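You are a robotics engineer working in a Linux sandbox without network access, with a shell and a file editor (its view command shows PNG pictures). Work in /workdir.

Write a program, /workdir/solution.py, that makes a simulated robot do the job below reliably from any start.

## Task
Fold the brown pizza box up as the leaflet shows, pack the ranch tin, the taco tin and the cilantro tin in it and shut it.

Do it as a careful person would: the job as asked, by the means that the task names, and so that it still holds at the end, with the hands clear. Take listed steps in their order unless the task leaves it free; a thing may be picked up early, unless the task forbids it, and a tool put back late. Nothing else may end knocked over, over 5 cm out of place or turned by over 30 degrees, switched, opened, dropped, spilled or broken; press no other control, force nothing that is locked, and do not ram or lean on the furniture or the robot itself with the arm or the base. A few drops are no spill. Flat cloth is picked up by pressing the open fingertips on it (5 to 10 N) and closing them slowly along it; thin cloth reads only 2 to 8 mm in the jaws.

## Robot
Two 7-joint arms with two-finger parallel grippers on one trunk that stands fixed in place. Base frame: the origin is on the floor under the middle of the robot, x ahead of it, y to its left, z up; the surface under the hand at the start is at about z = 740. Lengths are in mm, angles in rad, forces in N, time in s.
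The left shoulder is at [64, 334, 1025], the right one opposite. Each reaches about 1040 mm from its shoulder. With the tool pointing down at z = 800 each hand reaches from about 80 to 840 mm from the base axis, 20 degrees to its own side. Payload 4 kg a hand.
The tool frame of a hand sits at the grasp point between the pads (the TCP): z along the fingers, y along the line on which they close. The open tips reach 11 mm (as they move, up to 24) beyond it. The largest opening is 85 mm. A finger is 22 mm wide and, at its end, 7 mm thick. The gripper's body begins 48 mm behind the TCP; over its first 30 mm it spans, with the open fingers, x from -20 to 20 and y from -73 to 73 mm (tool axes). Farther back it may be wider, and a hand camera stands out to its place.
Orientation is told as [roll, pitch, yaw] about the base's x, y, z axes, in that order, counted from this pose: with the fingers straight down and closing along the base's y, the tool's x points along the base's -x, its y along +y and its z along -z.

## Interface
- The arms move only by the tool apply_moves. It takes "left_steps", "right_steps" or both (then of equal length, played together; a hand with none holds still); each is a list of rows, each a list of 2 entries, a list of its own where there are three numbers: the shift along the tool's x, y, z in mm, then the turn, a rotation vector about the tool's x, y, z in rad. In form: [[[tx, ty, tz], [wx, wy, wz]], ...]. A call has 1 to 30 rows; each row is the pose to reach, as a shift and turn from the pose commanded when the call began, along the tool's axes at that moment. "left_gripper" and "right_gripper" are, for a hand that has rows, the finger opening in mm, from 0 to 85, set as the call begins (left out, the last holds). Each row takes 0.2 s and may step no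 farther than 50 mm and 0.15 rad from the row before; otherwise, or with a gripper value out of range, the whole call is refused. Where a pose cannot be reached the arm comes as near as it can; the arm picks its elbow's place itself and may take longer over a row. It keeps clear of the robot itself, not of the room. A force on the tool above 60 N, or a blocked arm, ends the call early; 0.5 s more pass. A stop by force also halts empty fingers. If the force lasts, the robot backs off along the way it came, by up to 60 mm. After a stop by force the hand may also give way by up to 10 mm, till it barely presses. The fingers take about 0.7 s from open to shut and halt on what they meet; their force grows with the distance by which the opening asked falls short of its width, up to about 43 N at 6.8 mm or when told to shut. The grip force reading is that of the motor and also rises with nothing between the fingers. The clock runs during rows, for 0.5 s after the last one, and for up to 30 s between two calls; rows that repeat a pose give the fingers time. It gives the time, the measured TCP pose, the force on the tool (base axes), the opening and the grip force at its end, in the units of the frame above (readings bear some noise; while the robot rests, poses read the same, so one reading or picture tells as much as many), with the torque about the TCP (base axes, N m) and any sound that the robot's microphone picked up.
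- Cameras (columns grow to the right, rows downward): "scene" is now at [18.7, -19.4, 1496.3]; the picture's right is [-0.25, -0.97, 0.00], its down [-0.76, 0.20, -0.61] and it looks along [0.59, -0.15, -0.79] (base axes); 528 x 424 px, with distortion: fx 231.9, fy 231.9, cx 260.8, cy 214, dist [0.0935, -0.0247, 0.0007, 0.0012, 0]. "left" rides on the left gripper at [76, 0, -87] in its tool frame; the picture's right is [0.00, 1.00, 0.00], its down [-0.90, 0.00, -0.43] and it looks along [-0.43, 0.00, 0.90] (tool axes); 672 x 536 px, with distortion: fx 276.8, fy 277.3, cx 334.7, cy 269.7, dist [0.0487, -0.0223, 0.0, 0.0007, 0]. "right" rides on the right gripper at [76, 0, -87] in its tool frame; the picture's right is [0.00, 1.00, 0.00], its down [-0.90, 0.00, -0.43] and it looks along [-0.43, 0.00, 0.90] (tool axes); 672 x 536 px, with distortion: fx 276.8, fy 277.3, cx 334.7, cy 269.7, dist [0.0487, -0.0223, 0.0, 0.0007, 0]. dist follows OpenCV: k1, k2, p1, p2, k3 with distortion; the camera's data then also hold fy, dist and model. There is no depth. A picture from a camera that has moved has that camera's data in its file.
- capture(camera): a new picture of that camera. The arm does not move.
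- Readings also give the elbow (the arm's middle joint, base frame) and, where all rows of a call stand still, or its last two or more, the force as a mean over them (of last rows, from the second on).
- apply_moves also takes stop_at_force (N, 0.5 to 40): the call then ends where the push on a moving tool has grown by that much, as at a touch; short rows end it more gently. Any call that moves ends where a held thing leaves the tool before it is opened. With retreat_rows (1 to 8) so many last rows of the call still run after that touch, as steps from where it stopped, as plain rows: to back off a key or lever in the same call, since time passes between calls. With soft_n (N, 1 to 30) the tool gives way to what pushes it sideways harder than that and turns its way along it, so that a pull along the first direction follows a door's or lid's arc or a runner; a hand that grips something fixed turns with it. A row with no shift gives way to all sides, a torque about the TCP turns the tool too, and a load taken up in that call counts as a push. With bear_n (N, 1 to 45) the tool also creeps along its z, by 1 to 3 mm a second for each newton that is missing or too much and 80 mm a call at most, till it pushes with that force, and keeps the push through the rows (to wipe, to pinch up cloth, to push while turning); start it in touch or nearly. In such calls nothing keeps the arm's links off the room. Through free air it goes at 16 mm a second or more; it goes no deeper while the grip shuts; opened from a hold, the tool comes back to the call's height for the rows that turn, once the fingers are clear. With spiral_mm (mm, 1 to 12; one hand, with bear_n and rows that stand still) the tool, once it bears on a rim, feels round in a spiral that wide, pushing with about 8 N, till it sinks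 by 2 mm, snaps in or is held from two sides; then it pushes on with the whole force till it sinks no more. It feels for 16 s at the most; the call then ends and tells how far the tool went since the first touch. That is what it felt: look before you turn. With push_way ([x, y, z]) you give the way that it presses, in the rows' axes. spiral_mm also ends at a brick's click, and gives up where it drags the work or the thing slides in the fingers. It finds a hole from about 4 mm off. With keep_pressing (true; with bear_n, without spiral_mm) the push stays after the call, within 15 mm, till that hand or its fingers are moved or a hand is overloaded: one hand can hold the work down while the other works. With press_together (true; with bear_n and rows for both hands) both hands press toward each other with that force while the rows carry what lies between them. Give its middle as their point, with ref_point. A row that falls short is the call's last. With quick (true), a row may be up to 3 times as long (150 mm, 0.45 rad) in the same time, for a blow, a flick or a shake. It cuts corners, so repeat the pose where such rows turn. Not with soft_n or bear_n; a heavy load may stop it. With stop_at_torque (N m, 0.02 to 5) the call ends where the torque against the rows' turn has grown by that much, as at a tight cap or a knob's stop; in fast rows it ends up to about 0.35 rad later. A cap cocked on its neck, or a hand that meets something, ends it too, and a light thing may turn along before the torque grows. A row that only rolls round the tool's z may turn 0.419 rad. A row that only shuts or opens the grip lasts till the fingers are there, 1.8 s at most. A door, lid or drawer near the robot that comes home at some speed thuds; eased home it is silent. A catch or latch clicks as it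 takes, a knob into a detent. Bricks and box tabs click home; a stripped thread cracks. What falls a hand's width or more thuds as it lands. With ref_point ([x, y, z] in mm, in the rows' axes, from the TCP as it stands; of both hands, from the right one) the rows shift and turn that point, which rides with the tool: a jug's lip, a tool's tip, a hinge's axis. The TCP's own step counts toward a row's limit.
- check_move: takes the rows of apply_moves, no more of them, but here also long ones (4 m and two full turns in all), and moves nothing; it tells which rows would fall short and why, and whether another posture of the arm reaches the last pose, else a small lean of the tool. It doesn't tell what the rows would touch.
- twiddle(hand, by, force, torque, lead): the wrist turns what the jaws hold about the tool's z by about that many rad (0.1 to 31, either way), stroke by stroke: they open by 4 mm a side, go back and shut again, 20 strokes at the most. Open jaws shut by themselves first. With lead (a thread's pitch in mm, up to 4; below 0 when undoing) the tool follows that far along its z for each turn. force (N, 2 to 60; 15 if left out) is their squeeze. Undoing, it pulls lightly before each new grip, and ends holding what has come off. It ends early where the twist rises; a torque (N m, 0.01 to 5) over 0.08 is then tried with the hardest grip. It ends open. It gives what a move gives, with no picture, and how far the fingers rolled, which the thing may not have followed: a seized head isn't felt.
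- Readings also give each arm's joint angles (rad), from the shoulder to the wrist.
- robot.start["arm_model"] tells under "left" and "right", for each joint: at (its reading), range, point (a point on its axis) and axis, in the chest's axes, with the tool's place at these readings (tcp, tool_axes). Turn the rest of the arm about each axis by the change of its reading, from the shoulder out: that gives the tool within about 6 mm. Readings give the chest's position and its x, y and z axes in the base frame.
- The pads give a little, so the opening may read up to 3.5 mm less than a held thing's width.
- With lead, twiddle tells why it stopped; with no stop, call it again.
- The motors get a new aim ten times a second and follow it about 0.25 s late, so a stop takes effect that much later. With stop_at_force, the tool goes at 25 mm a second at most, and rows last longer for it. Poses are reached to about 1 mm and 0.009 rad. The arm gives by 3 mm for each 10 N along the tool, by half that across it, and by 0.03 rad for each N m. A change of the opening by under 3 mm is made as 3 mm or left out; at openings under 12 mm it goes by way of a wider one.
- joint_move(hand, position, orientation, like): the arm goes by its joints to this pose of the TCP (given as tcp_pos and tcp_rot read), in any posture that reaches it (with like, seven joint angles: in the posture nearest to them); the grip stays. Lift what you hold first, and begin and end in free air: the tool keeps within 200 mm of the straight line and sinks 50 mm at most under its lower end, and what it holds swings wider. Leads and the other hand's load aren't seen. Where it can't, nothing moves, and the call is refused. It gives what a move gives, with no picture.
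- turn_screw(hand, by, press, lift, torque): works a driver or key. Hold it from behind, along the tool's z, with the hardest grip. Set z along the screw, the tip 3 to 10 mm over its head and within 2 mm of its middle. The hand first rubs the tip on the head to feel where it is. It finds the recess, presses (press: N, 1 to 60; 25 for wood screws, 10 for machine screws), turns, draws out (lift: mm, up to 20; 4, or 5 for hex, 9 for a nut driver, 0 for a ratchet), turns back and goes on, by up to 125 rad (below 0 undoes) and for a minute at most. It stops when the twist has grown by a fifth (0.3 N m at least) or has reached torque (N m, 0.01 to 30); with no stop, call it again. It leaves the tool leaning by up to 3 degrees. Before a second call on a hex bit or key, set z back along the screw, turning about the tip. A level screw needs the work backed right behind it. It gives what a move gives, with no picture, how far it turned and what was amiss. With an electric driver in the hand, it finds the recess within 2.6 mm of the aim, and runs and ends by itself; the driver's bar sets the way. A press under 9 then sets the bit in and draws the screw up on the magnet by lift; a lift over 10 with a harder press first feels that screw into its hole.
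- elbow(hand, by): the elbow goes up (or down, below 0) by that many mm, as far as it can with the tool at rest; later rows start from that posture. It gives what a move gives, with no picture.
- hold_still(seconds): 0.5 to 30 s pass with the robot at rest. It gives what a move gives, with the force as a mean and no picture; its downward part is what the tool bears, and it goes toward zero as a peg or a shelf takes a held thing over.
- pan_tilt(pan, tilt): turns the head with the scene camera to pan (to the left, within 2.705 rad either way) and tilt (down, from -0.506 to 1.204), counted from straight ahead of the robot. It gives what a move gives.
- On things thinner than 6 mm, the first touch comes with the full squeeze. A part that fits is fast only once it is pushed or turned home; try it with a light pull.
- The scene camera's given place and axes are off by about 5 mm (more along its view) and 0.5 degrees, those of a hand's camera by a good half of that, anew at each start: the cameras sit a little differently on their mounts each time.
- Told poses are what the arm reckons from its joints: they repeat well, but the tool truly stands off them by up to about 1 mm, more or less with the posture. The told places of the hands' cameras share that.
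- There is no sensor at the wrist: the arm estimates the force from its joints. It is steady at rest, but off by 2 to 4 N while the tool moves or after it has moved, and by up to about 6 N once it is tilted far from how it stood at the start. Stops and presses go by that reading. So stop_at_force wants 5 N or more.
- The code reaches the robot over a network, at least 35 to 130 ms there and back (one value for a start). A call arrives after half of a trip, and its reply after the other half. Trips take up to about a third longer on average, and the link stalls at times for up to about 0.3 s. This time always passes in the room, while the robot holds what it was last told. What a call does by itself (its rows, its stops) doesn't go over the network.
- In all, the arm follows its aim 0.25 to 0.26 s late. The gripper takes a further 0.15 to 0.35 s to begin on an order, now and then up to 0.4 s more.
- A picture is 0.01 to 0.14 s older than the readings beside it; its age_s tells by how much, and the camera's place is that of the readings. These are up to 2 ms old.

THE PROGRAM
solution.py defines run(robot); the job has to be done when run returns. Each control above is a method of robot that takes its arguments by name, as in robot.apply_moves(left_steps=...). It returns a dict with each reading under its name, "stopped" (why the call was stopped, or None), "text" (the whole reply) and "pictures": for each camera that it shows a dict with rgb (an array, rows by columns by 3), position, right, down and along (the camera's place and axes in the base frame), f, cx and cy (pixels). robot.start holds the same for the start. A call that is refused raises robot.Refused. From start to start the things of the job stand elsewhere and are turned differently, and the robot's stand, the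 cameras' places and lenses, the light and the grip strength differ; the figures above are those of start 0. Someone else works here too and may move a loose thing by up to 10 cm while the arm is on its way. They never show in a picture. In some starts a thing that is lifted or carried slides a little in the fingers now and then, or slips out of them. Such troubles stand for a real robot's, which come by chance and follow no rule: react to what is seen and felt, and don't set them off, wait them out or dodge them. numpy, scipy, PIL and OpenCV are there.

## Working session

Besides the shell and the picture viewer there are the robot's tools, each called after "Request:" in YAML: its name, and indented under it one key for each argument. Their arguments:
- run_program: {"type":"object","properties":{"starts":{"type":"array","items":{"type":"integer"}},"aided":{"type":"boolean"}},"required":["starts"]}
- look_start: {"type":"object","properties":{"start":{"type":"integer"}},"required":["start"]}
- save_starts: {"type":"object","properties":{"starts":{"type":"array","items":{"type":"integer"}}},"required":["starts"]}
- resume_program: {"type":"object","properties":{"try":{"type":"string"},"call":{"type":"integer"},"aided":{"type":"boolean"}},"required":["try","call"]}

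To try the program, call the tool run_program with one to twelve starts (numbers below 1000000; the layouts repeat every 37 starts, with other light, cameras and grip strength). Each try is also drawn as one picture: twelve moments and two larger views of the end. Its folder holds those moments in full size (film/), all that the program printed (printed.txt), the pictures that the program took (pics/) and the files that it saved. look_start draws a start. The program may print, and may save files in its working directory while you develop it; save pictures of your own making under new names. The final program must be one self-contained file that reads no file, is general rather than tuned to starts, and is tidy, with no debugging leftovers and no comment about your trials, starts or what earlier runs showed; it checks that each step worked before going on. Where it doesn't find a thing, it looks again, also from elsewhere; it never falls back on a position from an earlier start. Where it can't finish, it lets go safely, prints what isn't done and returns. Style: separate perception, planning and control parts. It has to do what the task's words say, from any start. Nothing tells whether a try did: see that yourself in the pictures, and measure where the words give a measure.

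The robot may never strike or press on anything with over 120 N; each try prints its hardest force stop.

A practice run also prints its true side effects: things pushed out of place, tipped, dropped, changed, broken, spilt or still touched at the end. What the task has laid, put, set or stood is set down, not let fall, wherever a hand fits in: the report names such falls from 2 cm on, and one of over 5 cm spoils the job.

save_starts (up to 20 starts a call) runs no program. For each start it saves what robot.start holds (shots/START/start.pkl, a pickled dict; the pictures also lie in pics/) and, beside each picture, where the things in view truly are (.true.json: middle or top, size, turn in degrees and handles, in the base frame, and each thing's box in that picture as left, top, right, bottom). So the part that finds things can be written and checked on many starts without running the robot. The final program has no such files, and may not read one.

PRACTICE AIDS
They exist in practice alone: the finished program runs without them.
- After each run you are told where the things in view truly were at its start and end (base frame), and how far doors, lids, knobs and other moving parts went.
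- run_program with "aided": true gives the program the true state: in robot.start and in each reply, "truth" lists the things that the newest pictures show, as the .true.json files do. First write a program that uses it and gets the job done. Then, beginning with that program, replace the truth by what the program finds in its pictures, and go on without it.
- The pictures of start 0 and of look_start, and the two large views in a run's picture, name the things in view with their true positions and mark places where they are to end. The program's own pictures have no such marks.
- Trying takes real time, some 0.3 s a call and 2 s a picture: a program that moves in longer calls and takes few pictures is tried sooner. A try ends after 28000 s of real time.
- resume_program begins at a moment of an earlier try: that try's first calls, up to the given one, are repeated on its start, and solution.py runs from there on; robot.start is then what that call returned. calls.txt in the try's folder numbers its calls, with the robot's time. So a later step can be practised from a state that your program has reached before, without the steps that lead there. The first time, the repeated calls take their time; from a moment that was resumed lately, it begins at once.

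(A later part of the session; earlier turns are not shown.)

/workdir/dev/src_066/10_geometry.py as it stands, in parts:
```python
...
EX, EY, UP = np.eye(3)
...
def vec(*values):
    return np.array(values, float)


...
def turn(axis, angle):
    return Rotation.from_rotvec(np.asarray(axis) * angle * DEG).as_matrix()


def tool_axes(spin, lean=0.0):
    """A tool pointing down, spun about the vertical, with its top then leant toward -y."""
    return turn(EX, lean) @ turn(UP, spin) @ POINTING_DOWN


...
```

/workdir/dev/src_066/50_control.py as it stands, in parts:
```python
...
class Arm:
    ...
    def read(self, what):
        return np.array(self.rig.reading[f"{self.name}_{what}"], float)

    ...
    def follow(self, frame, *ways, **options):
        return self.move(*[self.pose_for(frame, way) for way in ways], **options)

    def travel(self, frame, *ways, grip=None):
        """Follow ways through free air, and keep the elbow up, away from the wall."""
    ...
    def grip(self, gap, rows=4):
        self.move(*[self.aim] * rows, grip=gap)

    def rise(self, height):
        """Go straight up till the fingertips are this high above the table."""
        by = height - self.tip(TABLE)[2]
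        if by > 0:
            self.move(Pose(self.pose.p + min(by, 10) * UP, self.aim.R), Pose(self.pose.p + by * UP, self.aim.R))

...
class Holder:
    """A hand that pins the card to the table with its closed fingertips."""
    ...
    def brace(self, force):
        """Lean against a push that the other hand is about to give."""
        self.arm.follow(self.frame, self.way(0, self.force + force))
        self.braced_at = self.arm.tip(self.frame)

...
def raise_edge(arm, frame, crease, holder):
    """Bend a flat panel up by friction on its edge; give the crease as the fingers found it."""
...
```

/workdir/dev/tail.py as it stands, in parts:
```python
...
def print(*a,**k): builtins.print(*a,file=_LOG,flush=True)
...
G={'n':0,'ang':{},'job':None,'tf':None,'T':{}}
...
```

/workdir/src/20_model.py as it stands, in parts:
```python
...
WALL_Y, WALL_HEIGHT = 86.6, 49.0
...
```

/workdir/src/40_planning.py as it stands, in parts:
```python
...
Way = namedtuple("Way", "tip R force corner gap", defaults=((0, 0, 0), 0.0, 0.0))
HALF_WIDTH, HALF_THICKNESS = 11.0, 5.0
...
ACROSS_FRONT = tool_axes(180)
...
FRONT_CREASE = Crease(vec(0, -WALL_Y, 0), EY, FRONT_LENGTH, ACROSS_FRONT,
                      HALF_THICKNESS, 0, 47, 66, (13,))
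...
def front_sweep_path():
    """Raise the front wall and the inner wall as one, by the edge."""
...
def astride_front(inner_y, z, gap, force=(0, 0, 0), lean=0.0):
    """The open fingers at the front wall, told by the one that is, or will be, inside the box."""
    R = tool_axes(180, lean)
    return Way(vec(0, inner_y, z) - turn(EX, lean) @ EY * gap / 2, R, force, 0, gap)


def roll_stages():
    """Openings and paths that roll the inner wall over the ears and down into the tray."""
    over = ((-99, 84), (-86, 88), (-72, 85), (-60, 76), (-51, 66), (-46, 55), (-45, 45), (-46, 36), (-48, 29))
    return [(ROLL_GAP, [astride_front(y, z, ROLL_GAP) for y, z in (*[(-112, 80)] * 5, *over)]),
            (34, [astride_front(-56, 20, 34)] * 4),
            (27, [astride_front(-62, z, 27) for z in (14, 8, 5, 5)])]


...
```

```bash
cd /workdir; W=220 ./S 068 0 6 80 | tail -48; ls runs/068_start0 runs/068_start0/film runs/068_start0/pics | head -70; sed -n '126,146p' runs/068_start0/calls.txt | cut -c1-250
```

```text
145 280.5 travel<roll_front R[5.2 -201.1 133.4] F[0 1 0] g36
146 281.4 travel<roll_front R[-0.4 -200.7 131.4] F[3 0 0] g36
147 283.9 __init__<roll_front L[0.2 13.5 5.1] F[4 -8 36] g0
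148 284.7 brace<__init__ L[0.2 13.5 5. ] F[1 -3 34] g0
149 285.5 brace<roll_front L[0.3 13.4 5. ] F[4 3 32] g0
150 287.7 raise_edge<roll_front R[-0.8 -193. 0.1] F[0 -1 0] g36
151 289.7 push_along<raise_edge R[-1.2 -165.1 1.4] F[-1 -2 1] g36
152 290.7 raise_edge<roll_front R[-1.3 -166.5 46.7] F[1 -1 -1] g36
153 292.1 raise_edge<roll_front R[-0.4 -203. 15. ] F[1 -1 1] g36
154 296.7 roll_front R[-0. -112. 80.7] F[-1 0 1] g36
155 297.5 brace<roll_front L[-0.1 13.2 5.2] F[2 -1 33] g0
156 301.7 roll_front R[1.5 -72.1 32.4] F[0 -6 8] g48 Fs=90 Nfe=135 Ffe=109 fw=63 top=77 in=39
157 303.1 roll_front R[2.1 -69.6 25.2] F[1 1 9] g37 Nfe=115 Ffe=90 fw=60 top=72 in=46
158 304.5 roll_front R[2.7 -69.8 20.1] F[-4 3 26] g35 Nfe=110 Ffe=88 fw=58
159 306.5 roll_front R[2.4 -70.4 20.3] F[-1 8 21] g36 Nfe=101
160 308.5 roll_front R[2.5 -78.3 15.8] F[0 -1 17] g40 Nfe=88 fw=48 top=77 in=43
161 310.5 roll_front R[2.5 -79.8 15. ] F[0 -3 17] g40 fw=47
162 312.5 roll_front R[2.5 -79.8 15. ] F[2 -2 12] g40
163 314.6 roll_front R[2.4 -79.1 16.2] F[3 -1 9] g37
164 316.6 roll_front R[2.5 -86. 12.3] F[1 0 9] g36 Ns=91 fw=36 top=81
165 318.2 roll_front R[2.3 -76.8 18. ] F[0 -2 2] g35 Ns=89 Nfe=95 Ffe=94 fw=47 in=37 STOP stopped in row 4 (right hand): the held thing left the tool; the commanded pose is now the measured one
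166 319.8 roll_front L[-0.5 14.5 5.5] F[-2 0 5] g0 R[2.2 -76.8 18. ] F[-1 -2 2] g35 in=39 STOP stopped in row 4 (right hand): the held thing left the tool; the commanded pose is now the measured one
167 320.6 roll_front L[-0.5 14.7 5.1] F[1 1 32] g0 R[2.1 -76. 17.7] F[0 -10 12] g35 Nfe=96 top=83
168 321.7 roll_front R[2.4 -77.7 17.6] F[0 1 2] g35 Nfe=91 fw=45 top=80 box(495.1,-35.1,-0.3) STOP stopped in row 1 (right hand): the held thing left the tool; the commanded pose is now the measured one
169 323.8 roll_front L[-0.3 15. 5. ] F[1 4 34] g0 R[2.4 -78.9 16.3] F[-2 -4 18] g35 Nfe=89 fw=43 top=82
170 325.8 roll_front R[2.4 -79.2 16. ] F[-2 -5 17] g35
Trouble with rolling the front wall: the inner wall does not go home.
171 327.5 rise<let_go R[4.8 -78.9 95.2] F[0 1 -1] g35 fw=46 top=56 in=34 STOP stopped in row 4 (right hand): the held thing left the tool; the commanded pose is now the measured one
172 328.5 rise<let_go L[-1. 15.6 4.7] F[-2 4 34] g0 R[1.4 -78. 130.2] F[1 2 -1] g35
173 330.1 rise<let_go L[4.5 10.3 130.2] F[-1 0 0] g0
== 6 rolling the front wall call 173
174 333.9 travel<roll_front R[0.6 -31.1 133.7] F[0 -6 1] g35
    fit (493.8,-38.5,-1.2) err(-1.1,-3.6,-0.9) q0.65 s35
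176 337.8 travel<roll_front R[0.9 -200.9 131.2] F[0 1 -1] g35
177 340.2 __init__<roll_front L[-0. 14.8 5. ] F[5 -7 36] g0
178 341.1 brace<__init__ L[-0. 14.8 4.9] F[2 -2 35] g0
179 341.9 brace<roll_front L[-0.1 14.8 4.8] F[2 3 32] g0
180 344.3 raise_edge<roll_front R[0.1 -192.9 -0. ] F[-1 0 0] g35
181 346.3 push_along<raise_edge R[-0. -168.2 0.6] F[2 -1 1] g35
182 347.4 raise_edge<roll_front R[1.1 -169.4 46.7] F[1 0 1] g35
183 348.9 raise_edge<roll_front R[-0.4 -203.3 15.4] F[1 -1 1] g35
184 353.5 roll_front R[-0.2 -112.4 80.8] F[0 2 0] g35
185 354.3 brace<roll_front L[-0.2 14.7 5.1] F[2 -1 33] g0
186 357.9 roll_front R[1.2 -80. 40.5] F[-6 -15 23] g48 Nfe=106 Ffe=107 fw=43 top=84 in=38
187 359.3 roll_front R[2.7 -69.8 25.8] F[3 2 12] g37 Nfe=116 Ffe=105 fw=59 top=71 in=47
188 360.7 roll_front R[2.8 -70.6 19.5] F[-4 4 26] g36 Nfe=103 Ffe=92 fw=56 top=74 in=44
189 362.7 roll_front R[2.7 -80.9 14.2] F[-1 -4 16] g39 Ns=91 Nfe=87 Ffe=88 fw=45 top=79 in=42
190 364.7 roll_front R[2.7 -81.2 14.1] F[-1 -4 15] g40
runs/068_start0:
calls.txt
film
film.png
fits.jsonl
log.txt
pics
printed.txt
solution.py
state_0_0.json
state_1_0.json
state_2_21.json
state_3_40.json
state_4_81.json
state_5_97.json
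state_6_115.json
state_6_141.json
state_6_173.json

runs/068_start0/film:
00_0s.png
01_26s.png
02_50s.png
03_67s.png
04_90s.png
05_109s.png
06_139s.png
07_173s.png
08_225s.png
09_268s.png
10_338s.png
11_386s.png

runs/068_start0/pics:
000_left.json
000_left.png
000_right.json
000_right.png
000_scene.json
000_scene.png
009_left.json
009_left.png
013_left.json
013_left.png
017_left.json
017_left.png
020_right.json
020_right.png
023_right.json
023_right.png
027_right.json
027_right.png
031_right.json
031_right.png
041_right.json
041_right.png
051_right.json
051_right.png
054_right.json
054_right.png
079_right.json
079_right.png
081_right.json
081_right.png
100_right.json
100_right.png
104_left.json
104_left.png
119_left.json
119_left.png
126 244.9 s apply_moves
127 247.0 s apply_moves
128 248.3 s apply_moves
129 249.7 s apply_moves
130 251.7 s apply_moves
131 253.7 s apply_moves
132 255.7 s apply_moves
133 257.7 s apply_moves
134 259.7 s apply_moves
135 261.8 s apply_moves
136 263.8 s apply_moves
137 265.8 s apply_moves
138 267.8 s apply_moves
139 268.9 s apply_moves
140 270.6 s apply_moves
141 271.9 s apply_moves
142 275.8 s apply_moves
143 276.6 s apply_moves
144 276.7 s capture
145 280.5 s apply_moves
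146 281.4 s apply_moves
```

```bash
cd /workdir; ls runs/068_start0/pics | tail -8; python3 - <<'E'
from PIL import Image
import glob
fs=sorted(glob.glob('/workdir/runs/068_start0/pics/*_right.png'))
print(fs[-4:])
ims=[Image.open(f) for f in fs[-3:-1]]
W=Image.new('RGB',(672*2,536))
for i,m in enumerate(ims): W.paste(m,(672*i,0))
W.save('/tmp/a.png')
E
```

```text
140_right.json
140_right.png
142_right.json
142_right.png
175_right.json
175_right.png
209_right.json
209_right.png
['/workdir/runs/068_start0/pics/140_right.png', '/workdir/runs/068_start0/pics/142_right.png', '/workdir/runs/068_start0/pics/175_right.png', '/workdir/runs/068_start0/pics/209_right.png']
```

View /tmp/a.png

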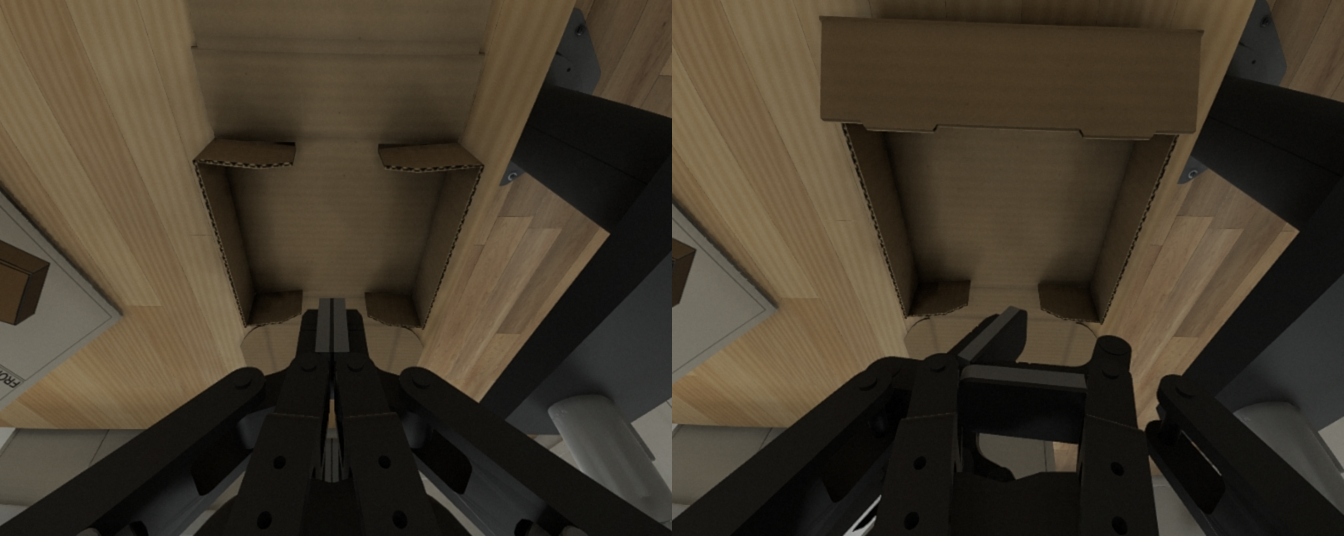

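```bash
cd /workdir; cat > dev/x.py <<'E'
def snap(job,tag):
    p=job.rig.robot.capture(camera='right')['pictures']['right']['rgb']
    G.setdefault('snaps',[]).append(cv2.putText(np.ascontiguousarray(np.clip(p[130:480,130:540].astype(float)*1.8,0,255).astype(np.uint8)),tag,(5,20),0,0.7,(255,255,0),2))
def sheet(cols=5,scale=0.75):
    S=G.get('snaps',[])
    if not S: return
    S=S+[S[0]*0]*(-len(S)%cols)
    W=np.vstack([np.hstack(S[i:i+cols]) for i in range(0,len(S),cols)])
    cv2.imwrite('sheet.png',cv2.resize(W,None,fx=scale,fy=scale,interpolation=cv2.INTER_AREA)[...,::-1])
def main(job):
    arm=job.right; frame=job.frame
    arm.travel(frame, Way((0, -200, 130), ACROSS_FRONT), grip=0)
    holder = Holder(job.left, frame, 25, 45)
    holder.brace(8 * EY)
    raise_edge(arm, frame, FRONT_CREASE, holder)
    arm.follow(frame, *front_sweep_path())
    holder.brace(3 * EY)
    try:
        for gap, ways in roll_stages():
            last=None
            for w in ways:
                if last is not None and np.allclose(w.tip,last): continue
                last=w.tip
                arm.follow(frame, *[w]*(5 if abs(arm.gap-gap)>4 else 1), grip=gap, step=15)
                snap(job,f"{G['n']} g{arm.gap:.0f}")
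        arm.grip(85,6); snap(job,'open')
        arm.rise(130); snap(job,'up'); arm.grip(0,6); snap(job,'shut')
    finally: sheet()
E
X=dev/x.py ./build dev 6 6 runs/068_start0/state_6_115.json
```

```text
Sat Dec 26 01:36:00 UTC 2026
```

Request:
resume_program:
  try: "068_start0"
  call: 115
  aided: true

```text
start 0: the program ran to its end; ended at 263 s after 44 calls; force stops 0; side effects: kit box is still touched; picture: runs/069_start0/film.png
truly, at the start (base frame, mm): brown pizza box middle [545.0, -119.0, 741.0], turned 28.0 degrees; ranch tin middle [579.0, -451.0, 758.0], turned -95.0 degrees; brown pizza box inside top [545.0, -117.0, 743.0], turned 28.0 degrees; taco tin middle [669.0, -435.0, 758.0], turned -88.0 degrees; cilantro tin middle [759.0, -450.0, 758.0], turned -81.0 degrees; brown pizza box left lid wing middle [347.0, 24.0, 741.0], turned to 0.0 degrees (shut 90.0, open 0.0); brown pizza box left back ear middle [391.0, -77.0, 741.0], turned to 0.0 degrees (shut 90.0, open 0.0); brown pizza box lid middle [442.0, 72.0, 741.0], turned to -0.0 degrees (shut 90.0, open 0.0); brown pizza box back wall middle [492.0, -21.0, 741.0], turned to -0.0 degrees (shut 90.0, open 0.0); brown pizza box lid flap middle [393.0, 161.0, 741.0], turned to 0.0 degrees (shut 90.0, open 0.0); brown pizza box left front ear middle [497.0, -273.0, 741.0], turned to -0.0 degrees (shut 90.0, open 0.0); brown pizza box left side middle [443.0, -174.0, 741.0], turned to 0.0 degrees (shut 90.0, open 0.0); brown pizza box right lid wing middle [533.0, 125.0, 741.0], turned to 0.0 degrees (shut 90.0, open 0.0); brown pizza box right back ear middle [594.0, 34.0, 741.0], turned to 0.0 degrees (shut 90.0, open 0.0); seasoning board middle [669.0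, -443.0, 744.0], turned -90.0 degrees; brown pizza box inner wall middle [625.0, -265.0, 741.0], turned to -0.0 degrees (shut 90.0, open 0.0)
truly, at the end (base frame, mm): brown pizza box middle [499.0, -31.0, 741.0], turned 0.0 degrees; ranch tin middle [579.0, -451.0, 758.0], turned -95.0 degrees; brown pizza box inside top [499.0, -29.0, 743.0], turned 0.0 degrees; taco tin middle [669.0, -435.0, 758.0], turned -88.0 degrees; cilantro tin middle [759.0, -450.0, 758.0], turned -81.0 degrees; brown pizza box left back ear middle [434.0, 49.0, 766.0], turned to 96.6 degrees (shut 90.0, open 0.0); brown pizza box right back ear middle [562.0, 49.0, 765.0], turned to 96.6 degrees (shut 90.0, open 0.0); brown pizza box left side middle [407.0, -31.0, 766.0], turned to 89.2 degrees (shut 90.0, open 0.0); brown pizza box right side middle [590.0, -31.0, 766.0], turned to 91.9 degrees (shut 90.0, open 0.0); brown pizza box back wall middle [499.0, 80.0, 742.0], turned to 0.3 degrees (shut 90.0, open 0.0); brown pizza box left front ear middle [436.0, -112.0, 766.0], turned to 94.8 degrees (shut 90.0, open 0.0); brown pizza box right front ear middle [560.0, -112.0, 765.0], turned to 94.9 degrees (shut 90.0, open 0.0); brown pizza box inner wall middle [499.0, -183.0, 781.0], turned to 0.8 degrees (shut 90.0, open 0.0); brown pizza box front wall middle [499.0, -141.0, 749.0], turned to 18.0 degrees (shut 90.0, open 0.0); brown pizza box wall top middle [499.0, -166.0, 759.0], turned to 34.5 degrees (shut 90.0, open 0.0); brown pizza box lid middle [499.0, 186.0, 742.0], turned to -0.3 degrees (shut 90.0, open 0.0)
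truly, parts that move: brown pizza box left lid wing turns from 90 (shut) to 0 (open) degrees: 0 at the start, 0 to 0.3 on the way, 0.3 at the end; brown pizza box left back ear turns from 90 (shut) to 0 (open) degrees: 0 at the start, -56.4 to 172 on the way, 96.6 at the end; brown pizza box lid turns from 90 (shut) to 0 (open) degrees: -0 at the start, -0.3 to 0.1 on the way, -0.3 at the end; brown pizza box back wall turns from 90 (shut) to 0 (open) degrees: -0 at the start, -0.1 to 0.3 on the way, 0.3 at the end; brown pizza box lid flap turns from 90 (shut) to 0 (open) degrees: 0 at the start, 0 to 0.4 on the way, 0.3 at the end; brown pizza box left front ear turns from 90 (shut) to 0 (open) degrees: -0 at the start, -56.4 to 171.9 on the way, 94.8 at the end; brown pizza box left side turns from 90 (shut) to 0 (open) degrees: 0 at the start, 0 to 154.3 on the way, 89.2 at the end; brown pizza box right lid wing turns from 90 (shut) to 0 (open) degrees: 0 at the start, 0 to 0.4 on the way, 0.4 at the end
```

```bash
cd /workdir; ./L | grep -v capture | cut -c1-170
```

```text
/workdir/runs/069_start0
116 219.9 travel<main R[0.2 -200.4 131.5] F[0 2 -1] g0 Nfe=95 Ffe=95 Nbe=97 Fbe=97 box(499.5,-30.2,0.0)
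117 222.7 __init__<main L[-0. 13.8 5.3] F[4 -8 36] g0 Ns=89 Fs=92
118 223.5 brace<__init__ L[-0.1 13.7 5.1] F[1 -1 36] g0
119 224.3 brace<main L[-0. 13.7 5. ] F[2 5 34] g0
120 226.5 raise_edge<main R[-1.1 -195.4 -0.2] F[-1 -7 0] g0
121 228.5 push_along<raise_edge R[-1.1 -194.7 -0.3] F[-1 -13 1] g0
122 232.7 push_along<raise_edge R[-0.9 -171.3 48.8] F[-1 -7 2] g0 fw=6 top=36 in=15
123 234.6 raise_edge<main R[0.1 -207.3 8.7] F[1 1 1] g0 fw=-0 top=12 in=-1
124 239.2 main<_run_code R[0.1 -112.1 80.4] F[0 0 2] g0 fw=37 top=66 in=9
125 240.0 brace<main L[-0.1 13.9 4.9] F[1 2 35] g0
126 241.8 main<_run_code R[0.2 -134.7 80.6] F[1 -2 3] g44 fw=40
127 242.7 main<_run_code R[-0.6 -121.9 84.7] F[-1 -3 1] g44 fw=49 top=63
128 243.6 main<_run_code R[0.8 -108.4 88.5] F[0 2 1] g44 fw=21 top=34 in=1
129 244.6 main<_run_code R[0.1 -94.6 85.2] F[0 -3 2] g44
130 245.5 main<_run_code R[0. -82. 76.5] F[1 0 0] g44
131 246.4 main<_run_code R[-0.2 -73.3 66.6] F[2 -2 0] g44
132 247.3 main<_run_code R[-0.3 -68.3 55.7] F[-1 0 1] g44
133 248.2 main<_run_code R[0.5 -68.5 47. ] F[1 -3 4] g44
134 249.2 main<_run_code R[1.3 -70. 38.2] F[-1 -4 7] g44
135 250.1 main<_run_code R[1.1 -71.4 32. ] F[0 -4 6] g44
136 251.8 main<_run_code R[0.2 -73.2 20.5] F[1 1 1] g34
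137 253.5 main<_run_code R[0.3 -75.3 14.1] F[-1 -1 0] g28
138 254.5 main<_run_code R[0.2 -75.4 8. ] F[0 -1 2] g28
139 255.4 main<_run_code R[-0.3 -75.6 5.5] F[1 -1 3] g28
140 258.3 grip<main R[0.3 -75.3 18.2] F[-1 2 -1] g85 fw=18
141 259.8 rise<main R[-0.2 -75.3 130.3] F[0 0 -1] g85
142 262.9 grip<main R[-0. -75.8 117.5] F[0 -2 -2] g0
END Ns=89 Fs=92 Nfe=95 Ffe=95 Nbe=97 Fbe=97 fw=18 top=34 in=1 bw=0 lid=-0 Nw=0 Fw=0
```

View /workdir/runs/069_start0/sheet.png

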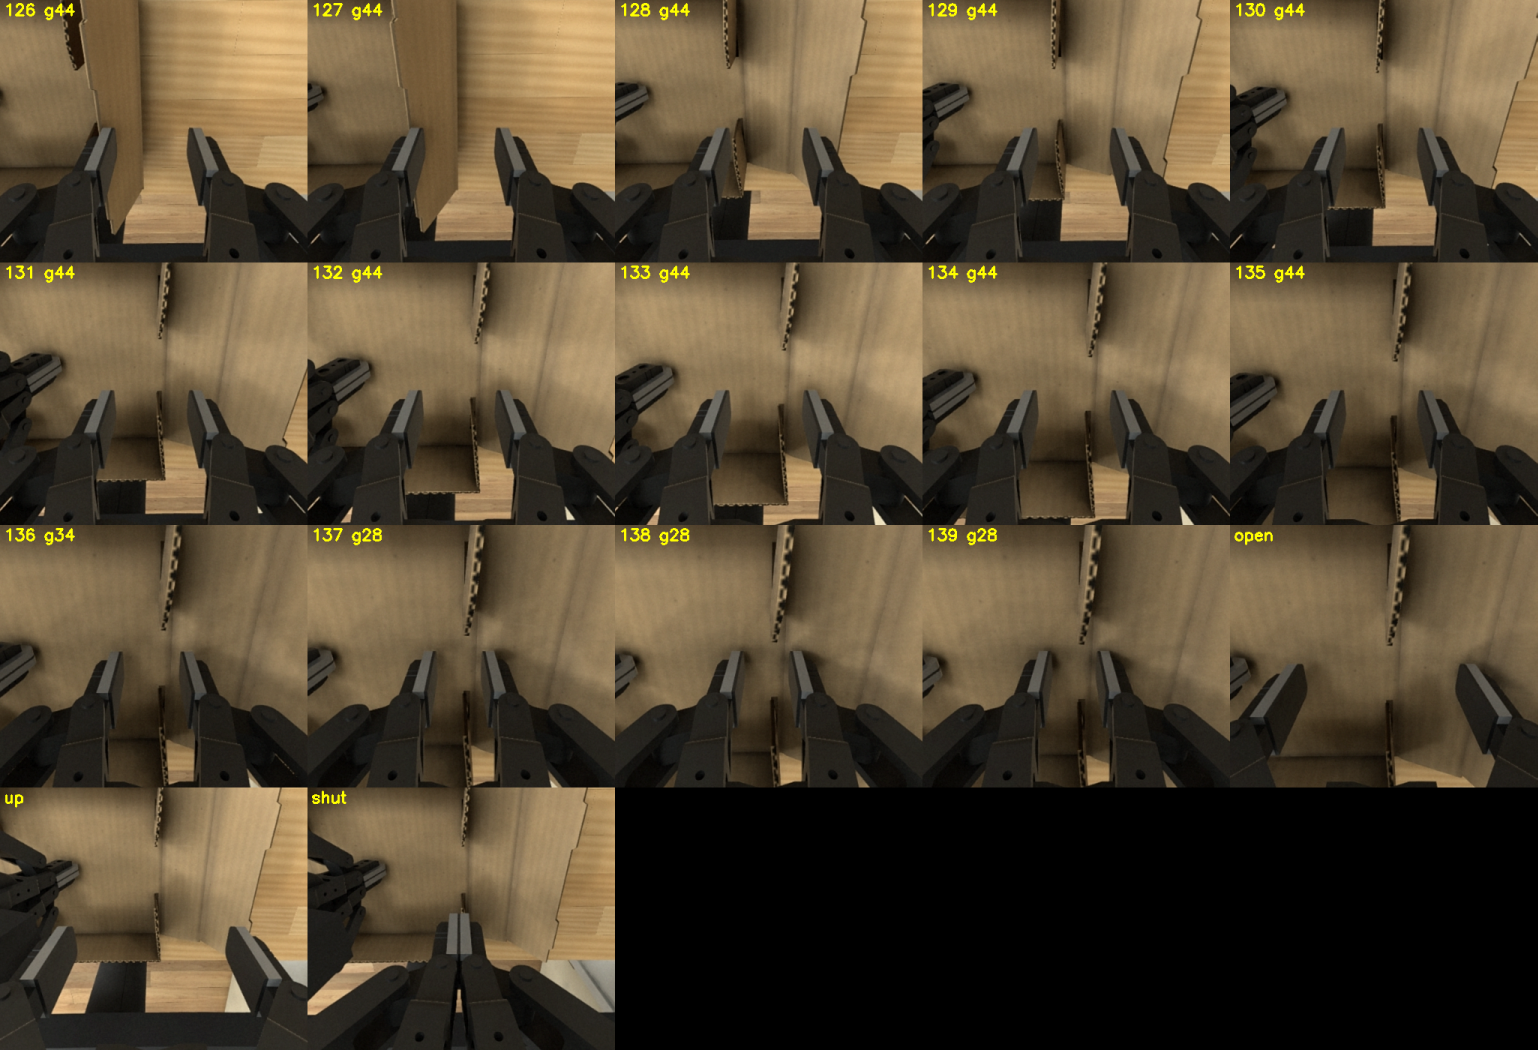

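```bash
cd /workdir; cp -r src dev/src_068; python3 - <<'E'
s=open('dev/x.py').read()
open('dev/snap.py','w').write(s[:s.index('def main')])
E
cat dev/snap.py > dev/x.py; cat >> dev/x.py <<'E'
def behind_front(y,z,lean,force=0):
    R=tool_axes(180,lean)
    return Way(vec(0,y,z)-turn(EX,lean)@EY*HALF_THICKNESS,R,(0,-force,0))
def main(job):
    arm=job.right; frame=job.frame
    arm.travel(frame, Way((0, -200, 130), ACROSS_FRONT), grip=0)
    holder = Holder(job.left, frame, 25, 45)
    holder.brace(8 * EY)
    raise_edge(arm, frame, FRONT_CREASE, holder)
    try:
        arm.follow(frame, *front_sweep_path()[:7]); snap(job,f"{G['n']}")
        for y,z,l,f in ((-157,35,16,3),(-147,34,20,4),(-137,31,24,6),(-127,29,25,8),(-117,30,25,9),(-107,34,22,10),(-98,38,18,11),(-91,40,14,12),(-87,40,12,14),(-87,40,12,14)):
            arm.follow(frame,behind_front(y,z,l,f)); snap(job,f"{G['n']}")
        for y,z,l,f in ((-100,42,10,6),(-112,52,6,3),(-112,66,2,2),(-107,80,0,0)):
            arm.follow(frame,behind_front(y,z,l,f)); snap(job,f"{G['n']}")
        holder.brace(3 * EY)
        for gap, ways in roll_stages():
            last=None
            for w in ways:
                if last is not None and np.allclose(w.tip,last): continue
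                last=w.tip
                arm.follow(frame, *[w]*(5 if abs(arm.gap-gap)>4 else 1), grip=gap, step=15)
                snap(job,f"{G['n']} g{arm.gap:.0f}")
        arm.follow(frame, *[astride_front(-69, 6, 20)] * 7, grip=0); snap(job,f"{G['n']} g{arm.gap:.0f}")
    finally: sheet(6,0.62)
E
X=dev/x.py ./build dev 6 6 runs/068_start0/state_6_115.json
```

```text
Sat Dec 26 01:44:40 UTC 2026
```

Request:
resume_program:
  try: "068_start0"
  call: 115
  aided: true

```text
start 0: the program ran to its end; ended at 271 s after 69 calls; force stops 0; side effects: kit box is still touched; picture: runs/070_start0/film.png
truly, at the start (base frame, mm): brown pizza box middle [545.0, -119.0, 741.0], turned 28.0 degrees; ranch tin middle [579.0, -451.0, 758.0], turned -95.0 degrees; brown pizza box inside top [545.0, -117.0, 743.0], turned 28.0 degrees; taco tin middle [669.0, -435.0, 758.0], turned -88.0 degrees; cilantro tin middle [759.0, -450.0, 758.0], turned -81.0 degrees; brown pizza box left lid wing middle [347.0, 24.0, 741.0], turned to 0.0 degrees (shut 90.0, open 0.0); brown pizza box left back ear middle [391.0, -77.0, 741.0], turned to 0.0 degrees (shut 90.0, open 0.0); brown pizza box lid middle [442.0, 72.0, 741.0], turned to -0.0 degrees (shut 90.0, open 0.0); brown pizza box back wall middle [492.0, -21.0, 741.0], turned to -0.0 degrees (shut 90.0, open 0.0); brown pizza box lid flap middle [393.0, 161.0, 741.0], turned to 0.0 degrees (shut 90.0, open 0.0); brown pizza box left front ear middle [497.0, -273.0, 741.0], turned to -0.0 degrees (shut 90.0, open 0.0); brown pizza box left side middle [443.0, -174.0, 741.0], turned to 0.0 degrees (shut 90.0, open 0.0); brown pizza box right lid wing middle [533.0, 125.0, 741.0], turned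 to 0.0 degrees (shut 90.0, open 0.0); brown pizza box right back ear middle [594.0, 34.0, 741.0], turned to 0.0 degrees (shut 90.0, open 0.0); seasoning board middle [669.0, -443.0, 744.0], turned -90.0 degrees; brown pizza box inner wall middle [625.0, -265.0, 741.0], turned to -0.0 degrees (shut 90.0, open 0.0)
truly, at the end (base frame, mm): brown pizza box middle [499.0, -31.0, 741.0], turned 0.0 degrees; ranch tin middle [579.0, -451.0, 758.0], turned -95.0 degrees; brown pizza box inside top [499.0, -29.0, 743.0], turned 0.0 degrees; taco tin middle [669.0, -435.0, 758.0], turned -88.0 degrees; cilantro tin middle [759.0, -450.0, 758.0], turned -81.0 degrees; brown pizza box front wall middle [499.0, -142.0, 741.0], turned to -0.0 degrees (shut 90.0, open 0.0); brown pizza box right front ear middle [560.0, -111.0, 765.0], turned to 94.9 degrees (shut 90.0, open 0.0); brown pizza box left front ear middle [436.0, -112.0, 766.0], turned to 94.8 degrees (shut 90.0, open 0.0); brown pizza box wall top middle [499.0, -170.0, 742.0], turned to 15.7 degrees (shut 90.0, open 0.0); brown pizza box inner wall middle [499.0, -181.0, 766.0], turned to 54.9 degrees (shut 90.0, open 0.0); brown pizza box left back ear middle [434.0, 49.0, 766.0], turned to 96.6 degrees (shut 90.0, open 0.0); brown pizza box right back ear middle [562.0, 49.0, 765.0], turned to 96.6 degrees (shut 90.0, open 0.0); brown pizza box left side middle [407.0, -31.0, 766.0], turned to 89.2 degrees (shut 90.0, open 0.0); brown pizza box right side middle [589.0, -31.0, 766.0], turned to 91.9 degrees (shut 90.0, open 0.0); brown pizza box back wall middle [499.0, 80.0, 742.0], turned to 0.3 degrees (shut 90.0, open 0.0); brown pizza box lid middle [499.0, 186.0, 742.0], turned to -0.3 degrees (shut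 90.0, open 0.0)
truly, parts that move: brown pizza box left lid wing turns from 90 (shut) to 0 (open) degrees: 0 at the start, 0 to 0.3 on the way, 0.3 at the end; brown pizza box left back ear turns from 90 (shut) to 0 (open) degrees: 0 at the start, 0 to 96.6 on the way, 96.6 at the end; brown pizza box lid turns from 90 (shut) to 0 (open) degrees: -0 at the start, -0.3 to -0 on the way, -0.3 at the end; brown pizza box back wall turns from 90 (shut) to 0 (open) degrees: -0 at the start, -0 to 0.3 on the way, 0.3 at the end; brown pizza box lid flap turns from 90 (shut) to 0 (open) degrees: 0 at the start, 0 to 0 on the way, 0 at the end; brown pizza box left front ear turns from 90 (shut) to 0 (open) degrees: -0 at the start, -0 to 94.8 on the way, 94.8 at the end; brown pizza box left side turns from 90 (shut) to 0 (open) degrees: 0 at the start, 0 to 89.2 on the way, 89.2 at the end; brown pizza box right lid wing turns from 90 (shut) to 0 (open) degrees: 0 at the start, 0 to 0.4 on the way, 0.4 at the end
```

```bash
cd /workdir; ./L | grep -v capture | cut -c1-170 | sed 's/main<_run_code//'
```

```text
/workdir/runs/070_start0
116 219.8 travel<main R[0.3 -200. 130.8] F[1 1 0] g0 Nfe=95 Ffe=95 Nbe=97 Fbe=97 box(499.5,-30.2,0.0)
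117 222.7 __init__<main L[-0.1 13.9 5. ] F[4 -6 38] g0 Ns=89 Fs=92
118 223.5 brace<__init__ L[-0.2 13.8 5. ] F[2 -2 35] g0
119 224.3 brace<main L[-0.2 13.7 4.9] F[3 4 33] g0
120 226.5 raise_edge<main R[-1.3 -195.4 -0.2] F[-1 -8 0] g0
121 228.5 push_along<raise_edge R[-1.3 -195. 0.3] F[0 -13 -1] g0
122 232.7 push_along<raise_edge R[-0.9 -171.9 48.7] F[-1 -6 2] g0 fw=6 top=34 in=15
123 234.5 raise_edge<main R[0.2 -207. 8.9] F[0 1 1] g0 fw=-0 top=11 in=-2
124 236.8  R[-0.2 -185.4 28.3] F[-4 -15 10] g0 top=30 in=12
125 237.7  R[-0.3 -164.8 40.9] F[-4 -12 12] g0 top=38 in=32
126 238.6  R[-0.2 -149.8 41.8] F[-6 -5 18] g0 top=23 in=67
127 239.6  R[-1.6 -138.6 30.7] F[0 -4 2] g0 top=28 in=80
128 240.6  R[-1.4 -128. 29.3] F[1 -8 4] g0 fw=4 top=35 in=90
129 241.5  R[-1.5 -117. 30.2] F[-1 -6 2] g0 fw=6 in=102
130 242.4  R[-1.7 -105.9 34.5] F[0 -3 2] g0 fw=4 top=33 in=109
131 243.3  R[-1.7 -96.3 38.2] F[0 -3 0] g0 fw=-0 top=16 in=57
132 245.0  R[-2.5 -89.3 40.1] F[0 -1 1] g0 in=55
133 246.1  R[-2. -84.1 42. ] F[-1 -1 -1] g0
134 247.0  R[-2. -84.1 41.8] F[-1 -1 -1] g0
135 248.7  R[-1. -101.4 41.6] F[1 0 1] g0
136 249.7  R[0.7 -115.3 52.2] F[0 0 0] g0
137 250.7  R[-0.2 -115.7 66.4] F[1 0 -1] g0
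138 251.7  R[-0.4 -112.5 80. ] F[2 -1 0] g0
139 252.7 brace<main L[-0.5 13.7 5. ] F[2 1 34] g0
140 254.5  R[-0.3 -133.9 80. ] F[0 3 -1] g44
141 255.4  R[-0.3 -121.2 83.9] F[0 1 0] g44
142 256.5  R[-0.7 -107.9 87.5] F[-1 -1 0] g44
143 257.4  R[0. -94. 84.9] F[-1 0 -1] g44
144 258.3  R[-0.7 -82. 75.5] F[0 -1 0] g44
145 259.2  R[-0.3 -72.9 66.2] F[1 0 0] g44
146 260.1  R[-0.7 -68.3 54.7] F[-1 0 1] g44
147 261.1  R[0.4 -68.2 46.3] F[0 -4 4] g44
148 262.1  R[0.6 -69.9 37.4] F[1 -5 4] g44
149 263.0  R[0.9 -71.2 31.1] F[-3 -5 5] g44
150 264.8  R[-0.6 -73.1 20.1] F[1 1 1] g34
151 266.5  R[-0.7 -75.4 14.1] F[0 0 1] g27
152 267.4  R[-0.5 -75.6 7.2] F[0 1 2] g27
153 268.3  R[-0.7 -75.5 4.3] F[-1 1 1] g27
154 270.5  R[-0.5 -79.2 6. ] F[1 0 -2] g0
END Ns=89 Fs=92 Nfe=95 Ffe=95 Nbe=97 Fbe=97 fw=-0 top=16 in=55 bw=0 lid=-0 Nw=0 Fw=0
```

View /workdir/runs/070_start0/sheet.png

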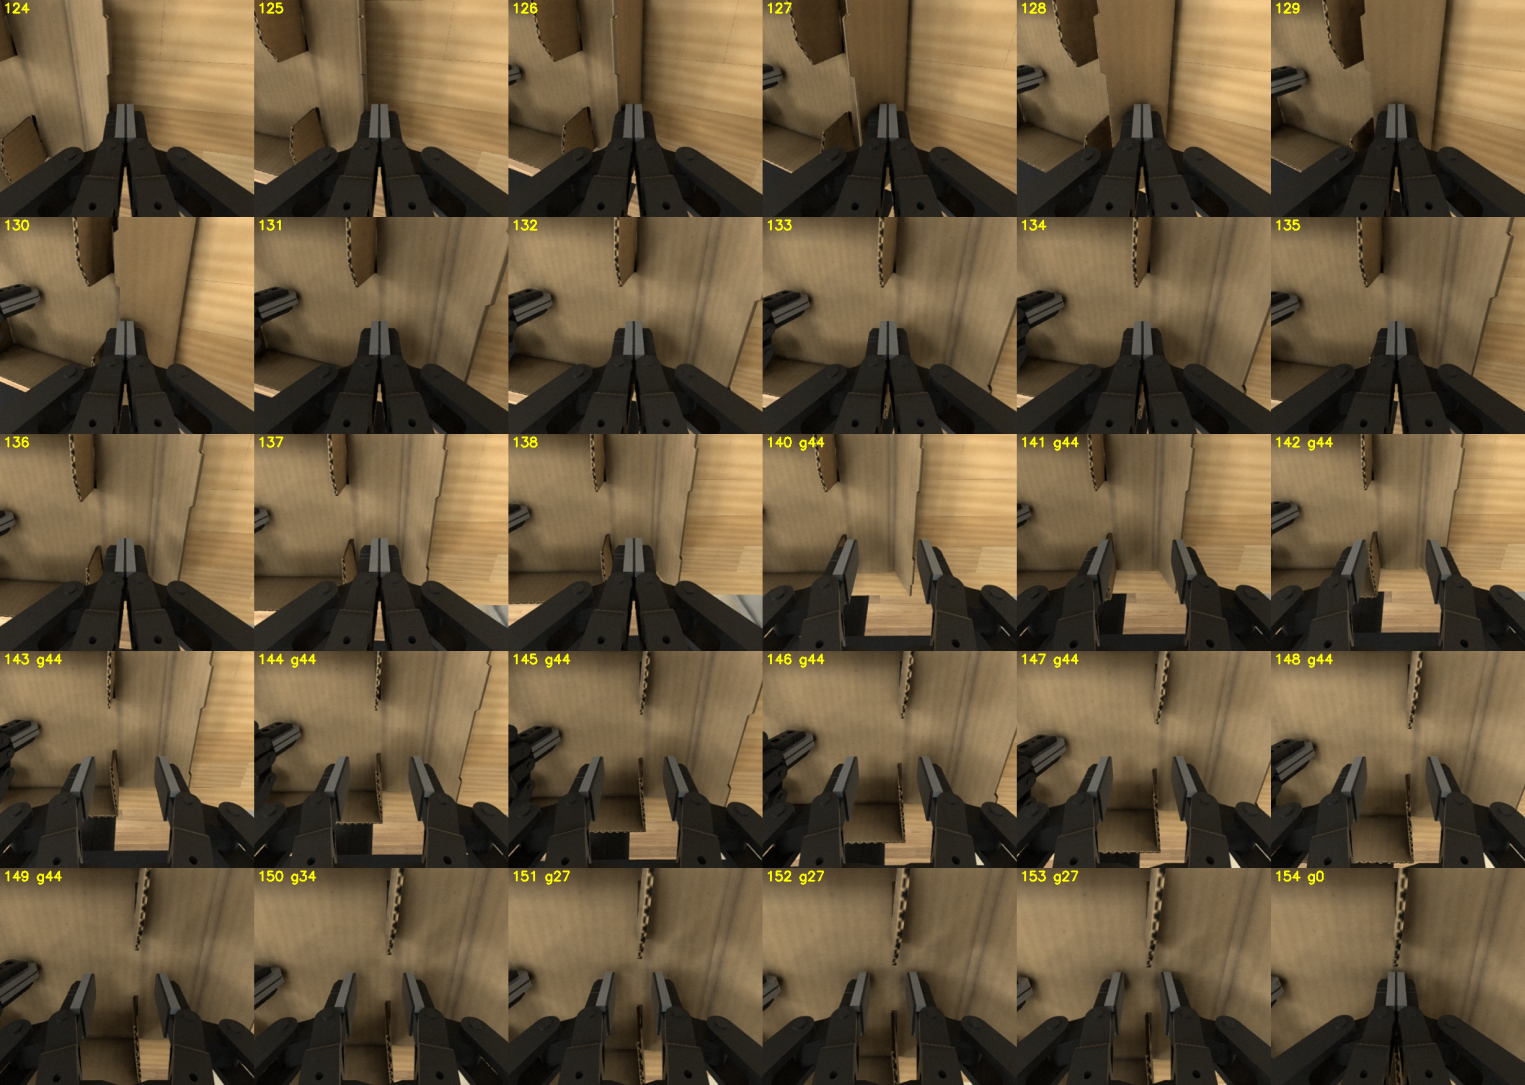

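```bash
cd /workdir; cat dev/snap.py > dev/x.py; cat >> dev/x.py <<'E'
def sweepA(lean=15,under=9):
    R, normal, down = tool_axes(180, lean), turn(EX, lean) @ EY, turn(EX, lean) @ -UP
    def way(angle, r):
        edge = vec(0, -WALL_Y, 1.5) + turn(EX, -angle) @ vec(0, -r, 0)
        return Way(edge - normal * HALF_THICKNESS + down * under, R)
    return [way(a,r) for a,r in ((6,115),(6.4,106),(6.6,102),(9,101),(13,100.5),(18,100),(24,99),(31,98),(39,97),(48,96),(58,95),(70,95),(82,95),(92,95))]
def main(job):
    arm=job.right; frame=job.frame
    arm.travel(frame, Way((0, -200, 130), ACROSS_FRONT), grip=0)
    holder = Holder(job.left, frame, 25, 45)
    holder.brace(8 * EY)
    raise_edge(arm, frame, FRONT_CREASE, holder)
    try:
        W=sweepA()
        arm.follow(frame, *W[:2])
        for w in W[2:]: arm.follow(frame, w)
        snap(job,f"{G['n']}")
        for y in (-103,-112): arm.follow(frame,astride_front(y,80,0))
        holder.brace(3 * EY)
        for gap, ways in roll_stages():
            last=None
            for w in ways:
                if last is not None and np.allclose(w.tip,last): continue
                last=w.tip
                arm.follow(frame, *[w]*(5 if abs(arm.gap-gap)>4 else 1), grip=gap, step=15)
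                snap(job,f"{G['n']} g{arm.gap:.0f}")
        arm.follow(frame, *[astride_front(-69, 6, 20)] * 7, grip=0); snap(job,f"{G['n']} g{arm.gap:.0f}")
    finally: sheet(4,0.8)
E
X=dev/x.py ./build dev 6 6 runs/068_start0/state_6_115.json
```

```text
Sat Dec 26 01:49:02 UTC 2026
```

Request:
resume_program:
  try: "068_start0"
  call: 115
  aided: true

```text
start 0: the program ran to its end; ended at 268 s after 55 calls; force stops 0; side effects: kit box is still touched; picture: runs/071_start0/film.png
truly, at the start (base frame, mm): brown pizza box middle [545.0, -119.0, 741.0], turned 28.0 degrees; ranch tin middle [579.0, -451.0, 758.0], turned -95.0 degrees; brown pizza box inside top [545.0, -117.0, 743.0], turned 28.0 degrees; taco tin middle [669.0, -435.0, 758.0], turned -88.0 degrees; cilantro tin middle [759.0, -450.0, 758.0], turned -81.0 degrees; brown pizza box left lid wing middle [347.0, 24.0, 741.0], turned to 0.0 degrees (shut 90.0, open 0.0); brown pizza box left back ear middle [391.0, -77.0, 741.0], turned to 0.0 degrees (shut 90.0, open 0.0); brown pizza box lid middle [442.0, 72.0, 741.0], turned to -0.0 degrees (shut 90.0, open 0.0); brown pizza box back wall middle [492.0, -21.0, 741.0], turned to -0.0 degrees (shut 90.0, open 0.0); brown pizza box lid flap middle [393.0, 161.0, 741.0], turned to 0.0 degrees (shut 90.0, open 0.0); brown pizza box left front ear middle [497.0, -273.0, 741.0], turned to -0.0 degrees (shut 90.0, open 0.0); brown pizza box left side middle [443.0, -174.0, 741.0], turned to 0.0 degrees (shut 90.0, open 0.0); brown pizza box right lid wing middle [533.0, 125.0, 741.0], turned to 0.0 degrees (shut 90.0, open 0.0); brown pizza box right back ear middle [594.0, 34.0, 741.0], turned to 0.0 degrees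 (shut 90.0, open 0.0); seasoning board middle [669.0, -443.0, 744.0], turned -90.0 degrees; brown pizza box inner wall middle [625.0, -265.0, 741.0], turned to -0.0 degrees (shut 90.0, open 0.0)
truly, at the end (base frame, mm): brown pizza box middle [499.0, -31.0, 741.0], turned 0.0 degrees; ranch tin middle [579.0, -451.0, 758.0], turned -95.0 degrees; brown pizza box inside top [499.0, -29.0, 743.0], turned 0.0 degrees; taco tin middle [669.0, -435.0, 758.0], turned -88.0 degrees; cilantro tin middle [759.0, -450.0, 758.0], turned -81.0 degrees; brown pizza box front wall middle [499.0, -142.0, 742.0], turned to -0.0 degrees (shut 90.0, open 0.0); brown pizza box right front ear middle [560.0, -112.0, 765.0], turned to 94.9 degrees (shut 90.0, open 0.0); brown pizza box left front ear middle [436.0, -112.0, 766.0], turned to 94.8 degrees (shut 90.0, open 0.0); brown pizza box wall top middle [499.0, -170.0, 742.0], turned to 12.5 degrees (shut 90.0, open 0.0); brown pizza box left back ear middle [434.0, 49.0, 766.0], turned to 96.6 degrees (shut 90.0, open 0.0); brown pizza box right back ear middle [562.0, 49.0, 765.0], turned to 96.6 degrees (shut 90.0, open 0.0); brown pizza box inner wall middle [499.0, -197.0, 748.0], turned to -1.0 degrees (shut 90.0, open 0.0); brown pizza box left side middle [407.0, -31.0, 766.0], turned to 89.2 degrees (shut 90.0, open 0.0); brown pizza box right side middle [589.0, -31.0, 766.0], turned to 91.9 degrees (shut 90.0, open 0.0); brown pizza box back wall middle [499.0, 80.0, 742.0], turned to 0.3 degrees (shut 90.0, open 0.0); brown pizza box lid middle [499.0, 186.0, 742.0], turned to -0.3 degrees (shut 90.0, open 0.0)
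truly, parts that move: brown pizza box left lid wing turns from 90 (shut) to 0 (open) degrees: 0 at the start, 0 to 0.3 on the way, 0.3 at the end; brown pizza box left back ear turns from 90 (shut) to 0 (open) degrees: 0 at the start, 0 to 96.6 on the way, 96.6 at the end; brown pizza box lid turns from 90 (shut) to 0 (open) degrees: -0 at the start, -0.3 to -0 on the way, -0.3 at the end; brown pizza box back wall turns from 90 (shut) to 0 (open) degrees: -0 at the start, -0 to 0.3 on the way, 0.3 at the end; brown pizza box lid flap turns from 90 (shut) to 0 (open) degrees: 0 at the start, 0 to 0 on the way, 0 at the end; brown pizza box left front ear turns from 90 (shut) to 0 (open) degrees: -0 at the start, -0 to 94.8 on the way, 94.8 at the end; brown pizza box left side turns from 90 (shut) to 0 (open) degrees: 0 at the start, 0 to 89.2 on the way, 89.2 at the end; brown pizza box right lid wing turns from 90 (shut) to 0 (open) degrees: 0 at the start, 0 to 0.4 on the way, 0.4 at the end
```

```bash
cd /workdir; ./L | grep -v capture | cut -c1-170 | sed 's/main<_run_code//'; cp $(ls -d runs/* | tail -1)/sheet.png /tmp/sheet.png
```

```text
/workdir/runs/071_start0
116 219.8 travel<main R[0.3 -200. 130.8] F[1 1 0] g0 Nfe=95 Ffe=95 Nbe=97 Fbe=97 box(499.5,-30.2,0.0)
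117 222.7 __init__<main L[-0.1 13.9 5. ] F[4 -6 38] g0 Ns=89 Fs=92
118 223.5 brace<__init__ L[-0.2 13.8 5. ] F[2 -2 35] g0
119 224.3 brace<main L[-0.2 13.7 4.9] F[3 4 33] g0
120 226.5 raise_edge<main R[-0.9 -195.3 -0.2] F[-1 -6 0] g0
121 228.5 push_along<raise_edge R[-0.9 -194.9 0.1] F[0 -13 1] g0
122 232.7 push_along<raise_edge R[-0.6 -171.7 48.6] F[-1 -7 2] g0 fw=5 top=35 in=15
123 234.6 raise_edge<main R[-0.2 -207.4 9.7] F[1 1 1] g0 fw=-0 top=11 in=-1
124 235.9  R[-0. -197.3 3. ] F[-1 -6 2] g0
125 236.8  R[-0. -197.1 3.1] F[-1 -13 3] g0
126 237.6  R[-0.2 -196.1 7.6] F[-2 -14 3] g0 top=14 in=1
127 238.4  R[-0.2 -193.3 14.8] F[-4 -12 5] g0 top=20 in=4
128 239.2  R[-0.2 -189. 22.8] F[-2 -11 3] g0 top=26 in=8
129 240.0  R[-0.2 -182.2 32.3] F[-1 -7 2] g0 fw=2 top=33 in=11
130 240.8  R[0.2 -175.8 42.6] F[1 -6 2] g0 fw=4 top=34
131 241.6  R[0.2 -164.5 52.3] F[0 -2 0] g0 fw=0 top=12 in=-1
132 242.4  R[0.3 -153.4 63.1] F[0 1 1] g0
133 243.2  R[0.2 -139.4 71.7] F[3 1 -1] g0
134 244.1  R[-0.2 -121. 80.5] F[0 -2 0] g0
135 244.9  R[0.5 -102.8 85.2] F[-1 -1 0] g0
136 245.7  R[0.4 -85.1 86.1] F[0 0 0] g0
137 247.8  R[-0.8 -102.7 78.6] F[0 0 -1] g0
138 248.6  R[-0. -112.1 79.1] F[0 0 0] g0
139 249.4 brace<main L[-0.5 13.7 5. ] F[2 0 34] g0
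140 251.2  R[-0.3 -133.5 78.7] F[0 1 0] g44
141 252.2  R[-0.1 -121. 83.3] F[1 -1 -2] g44
142 253.1  R[-0.4 -107.7 86.9] F[1 -1 -1] g44
143 254.0  R[-0.3 -93.7 83.8] F[-2 -1 -1] g44
144 255.1  R[-0.1 -82.2 74.8] F[1 0 0] g44
145 256.0  R[-0. -72.9 65.7] F[0 0 2] g44
146 257.1  R[-0.2 -68.1 53.9] F[-2 0 1] g44
147 258.0  R[0. -67.9 45.4] F[1 -3 4] g44
148 258.9  R[0.5 -69.3 37.4] F[3 -5 6] g44
149 259.8  R[1.2 -71. 30.5] F[1 -6 8] g44
150 261.6  R[-0.5 -72.5 19.1] F[0 0 -1] g34
151 263.3  R[-0.6 -75.6 13.4] F[2 0 1] g27
152 265.0  R[-0. -75.3 7.4] F[1 0 3] g27
153 265.9  R[-0.5 -75.7 4.5] F[1 -1 2] g27
154 268.0  R[0.1 -78.3 5.8] F[-1 -2 2] g0
END Ns=89 Fs=92 Nfe=95 Ffe=95 Nbe=97 Fbe=97 fw=-0 top=12 in=-1 bw=0 lid=-0 Nw=0 Fw=0
```

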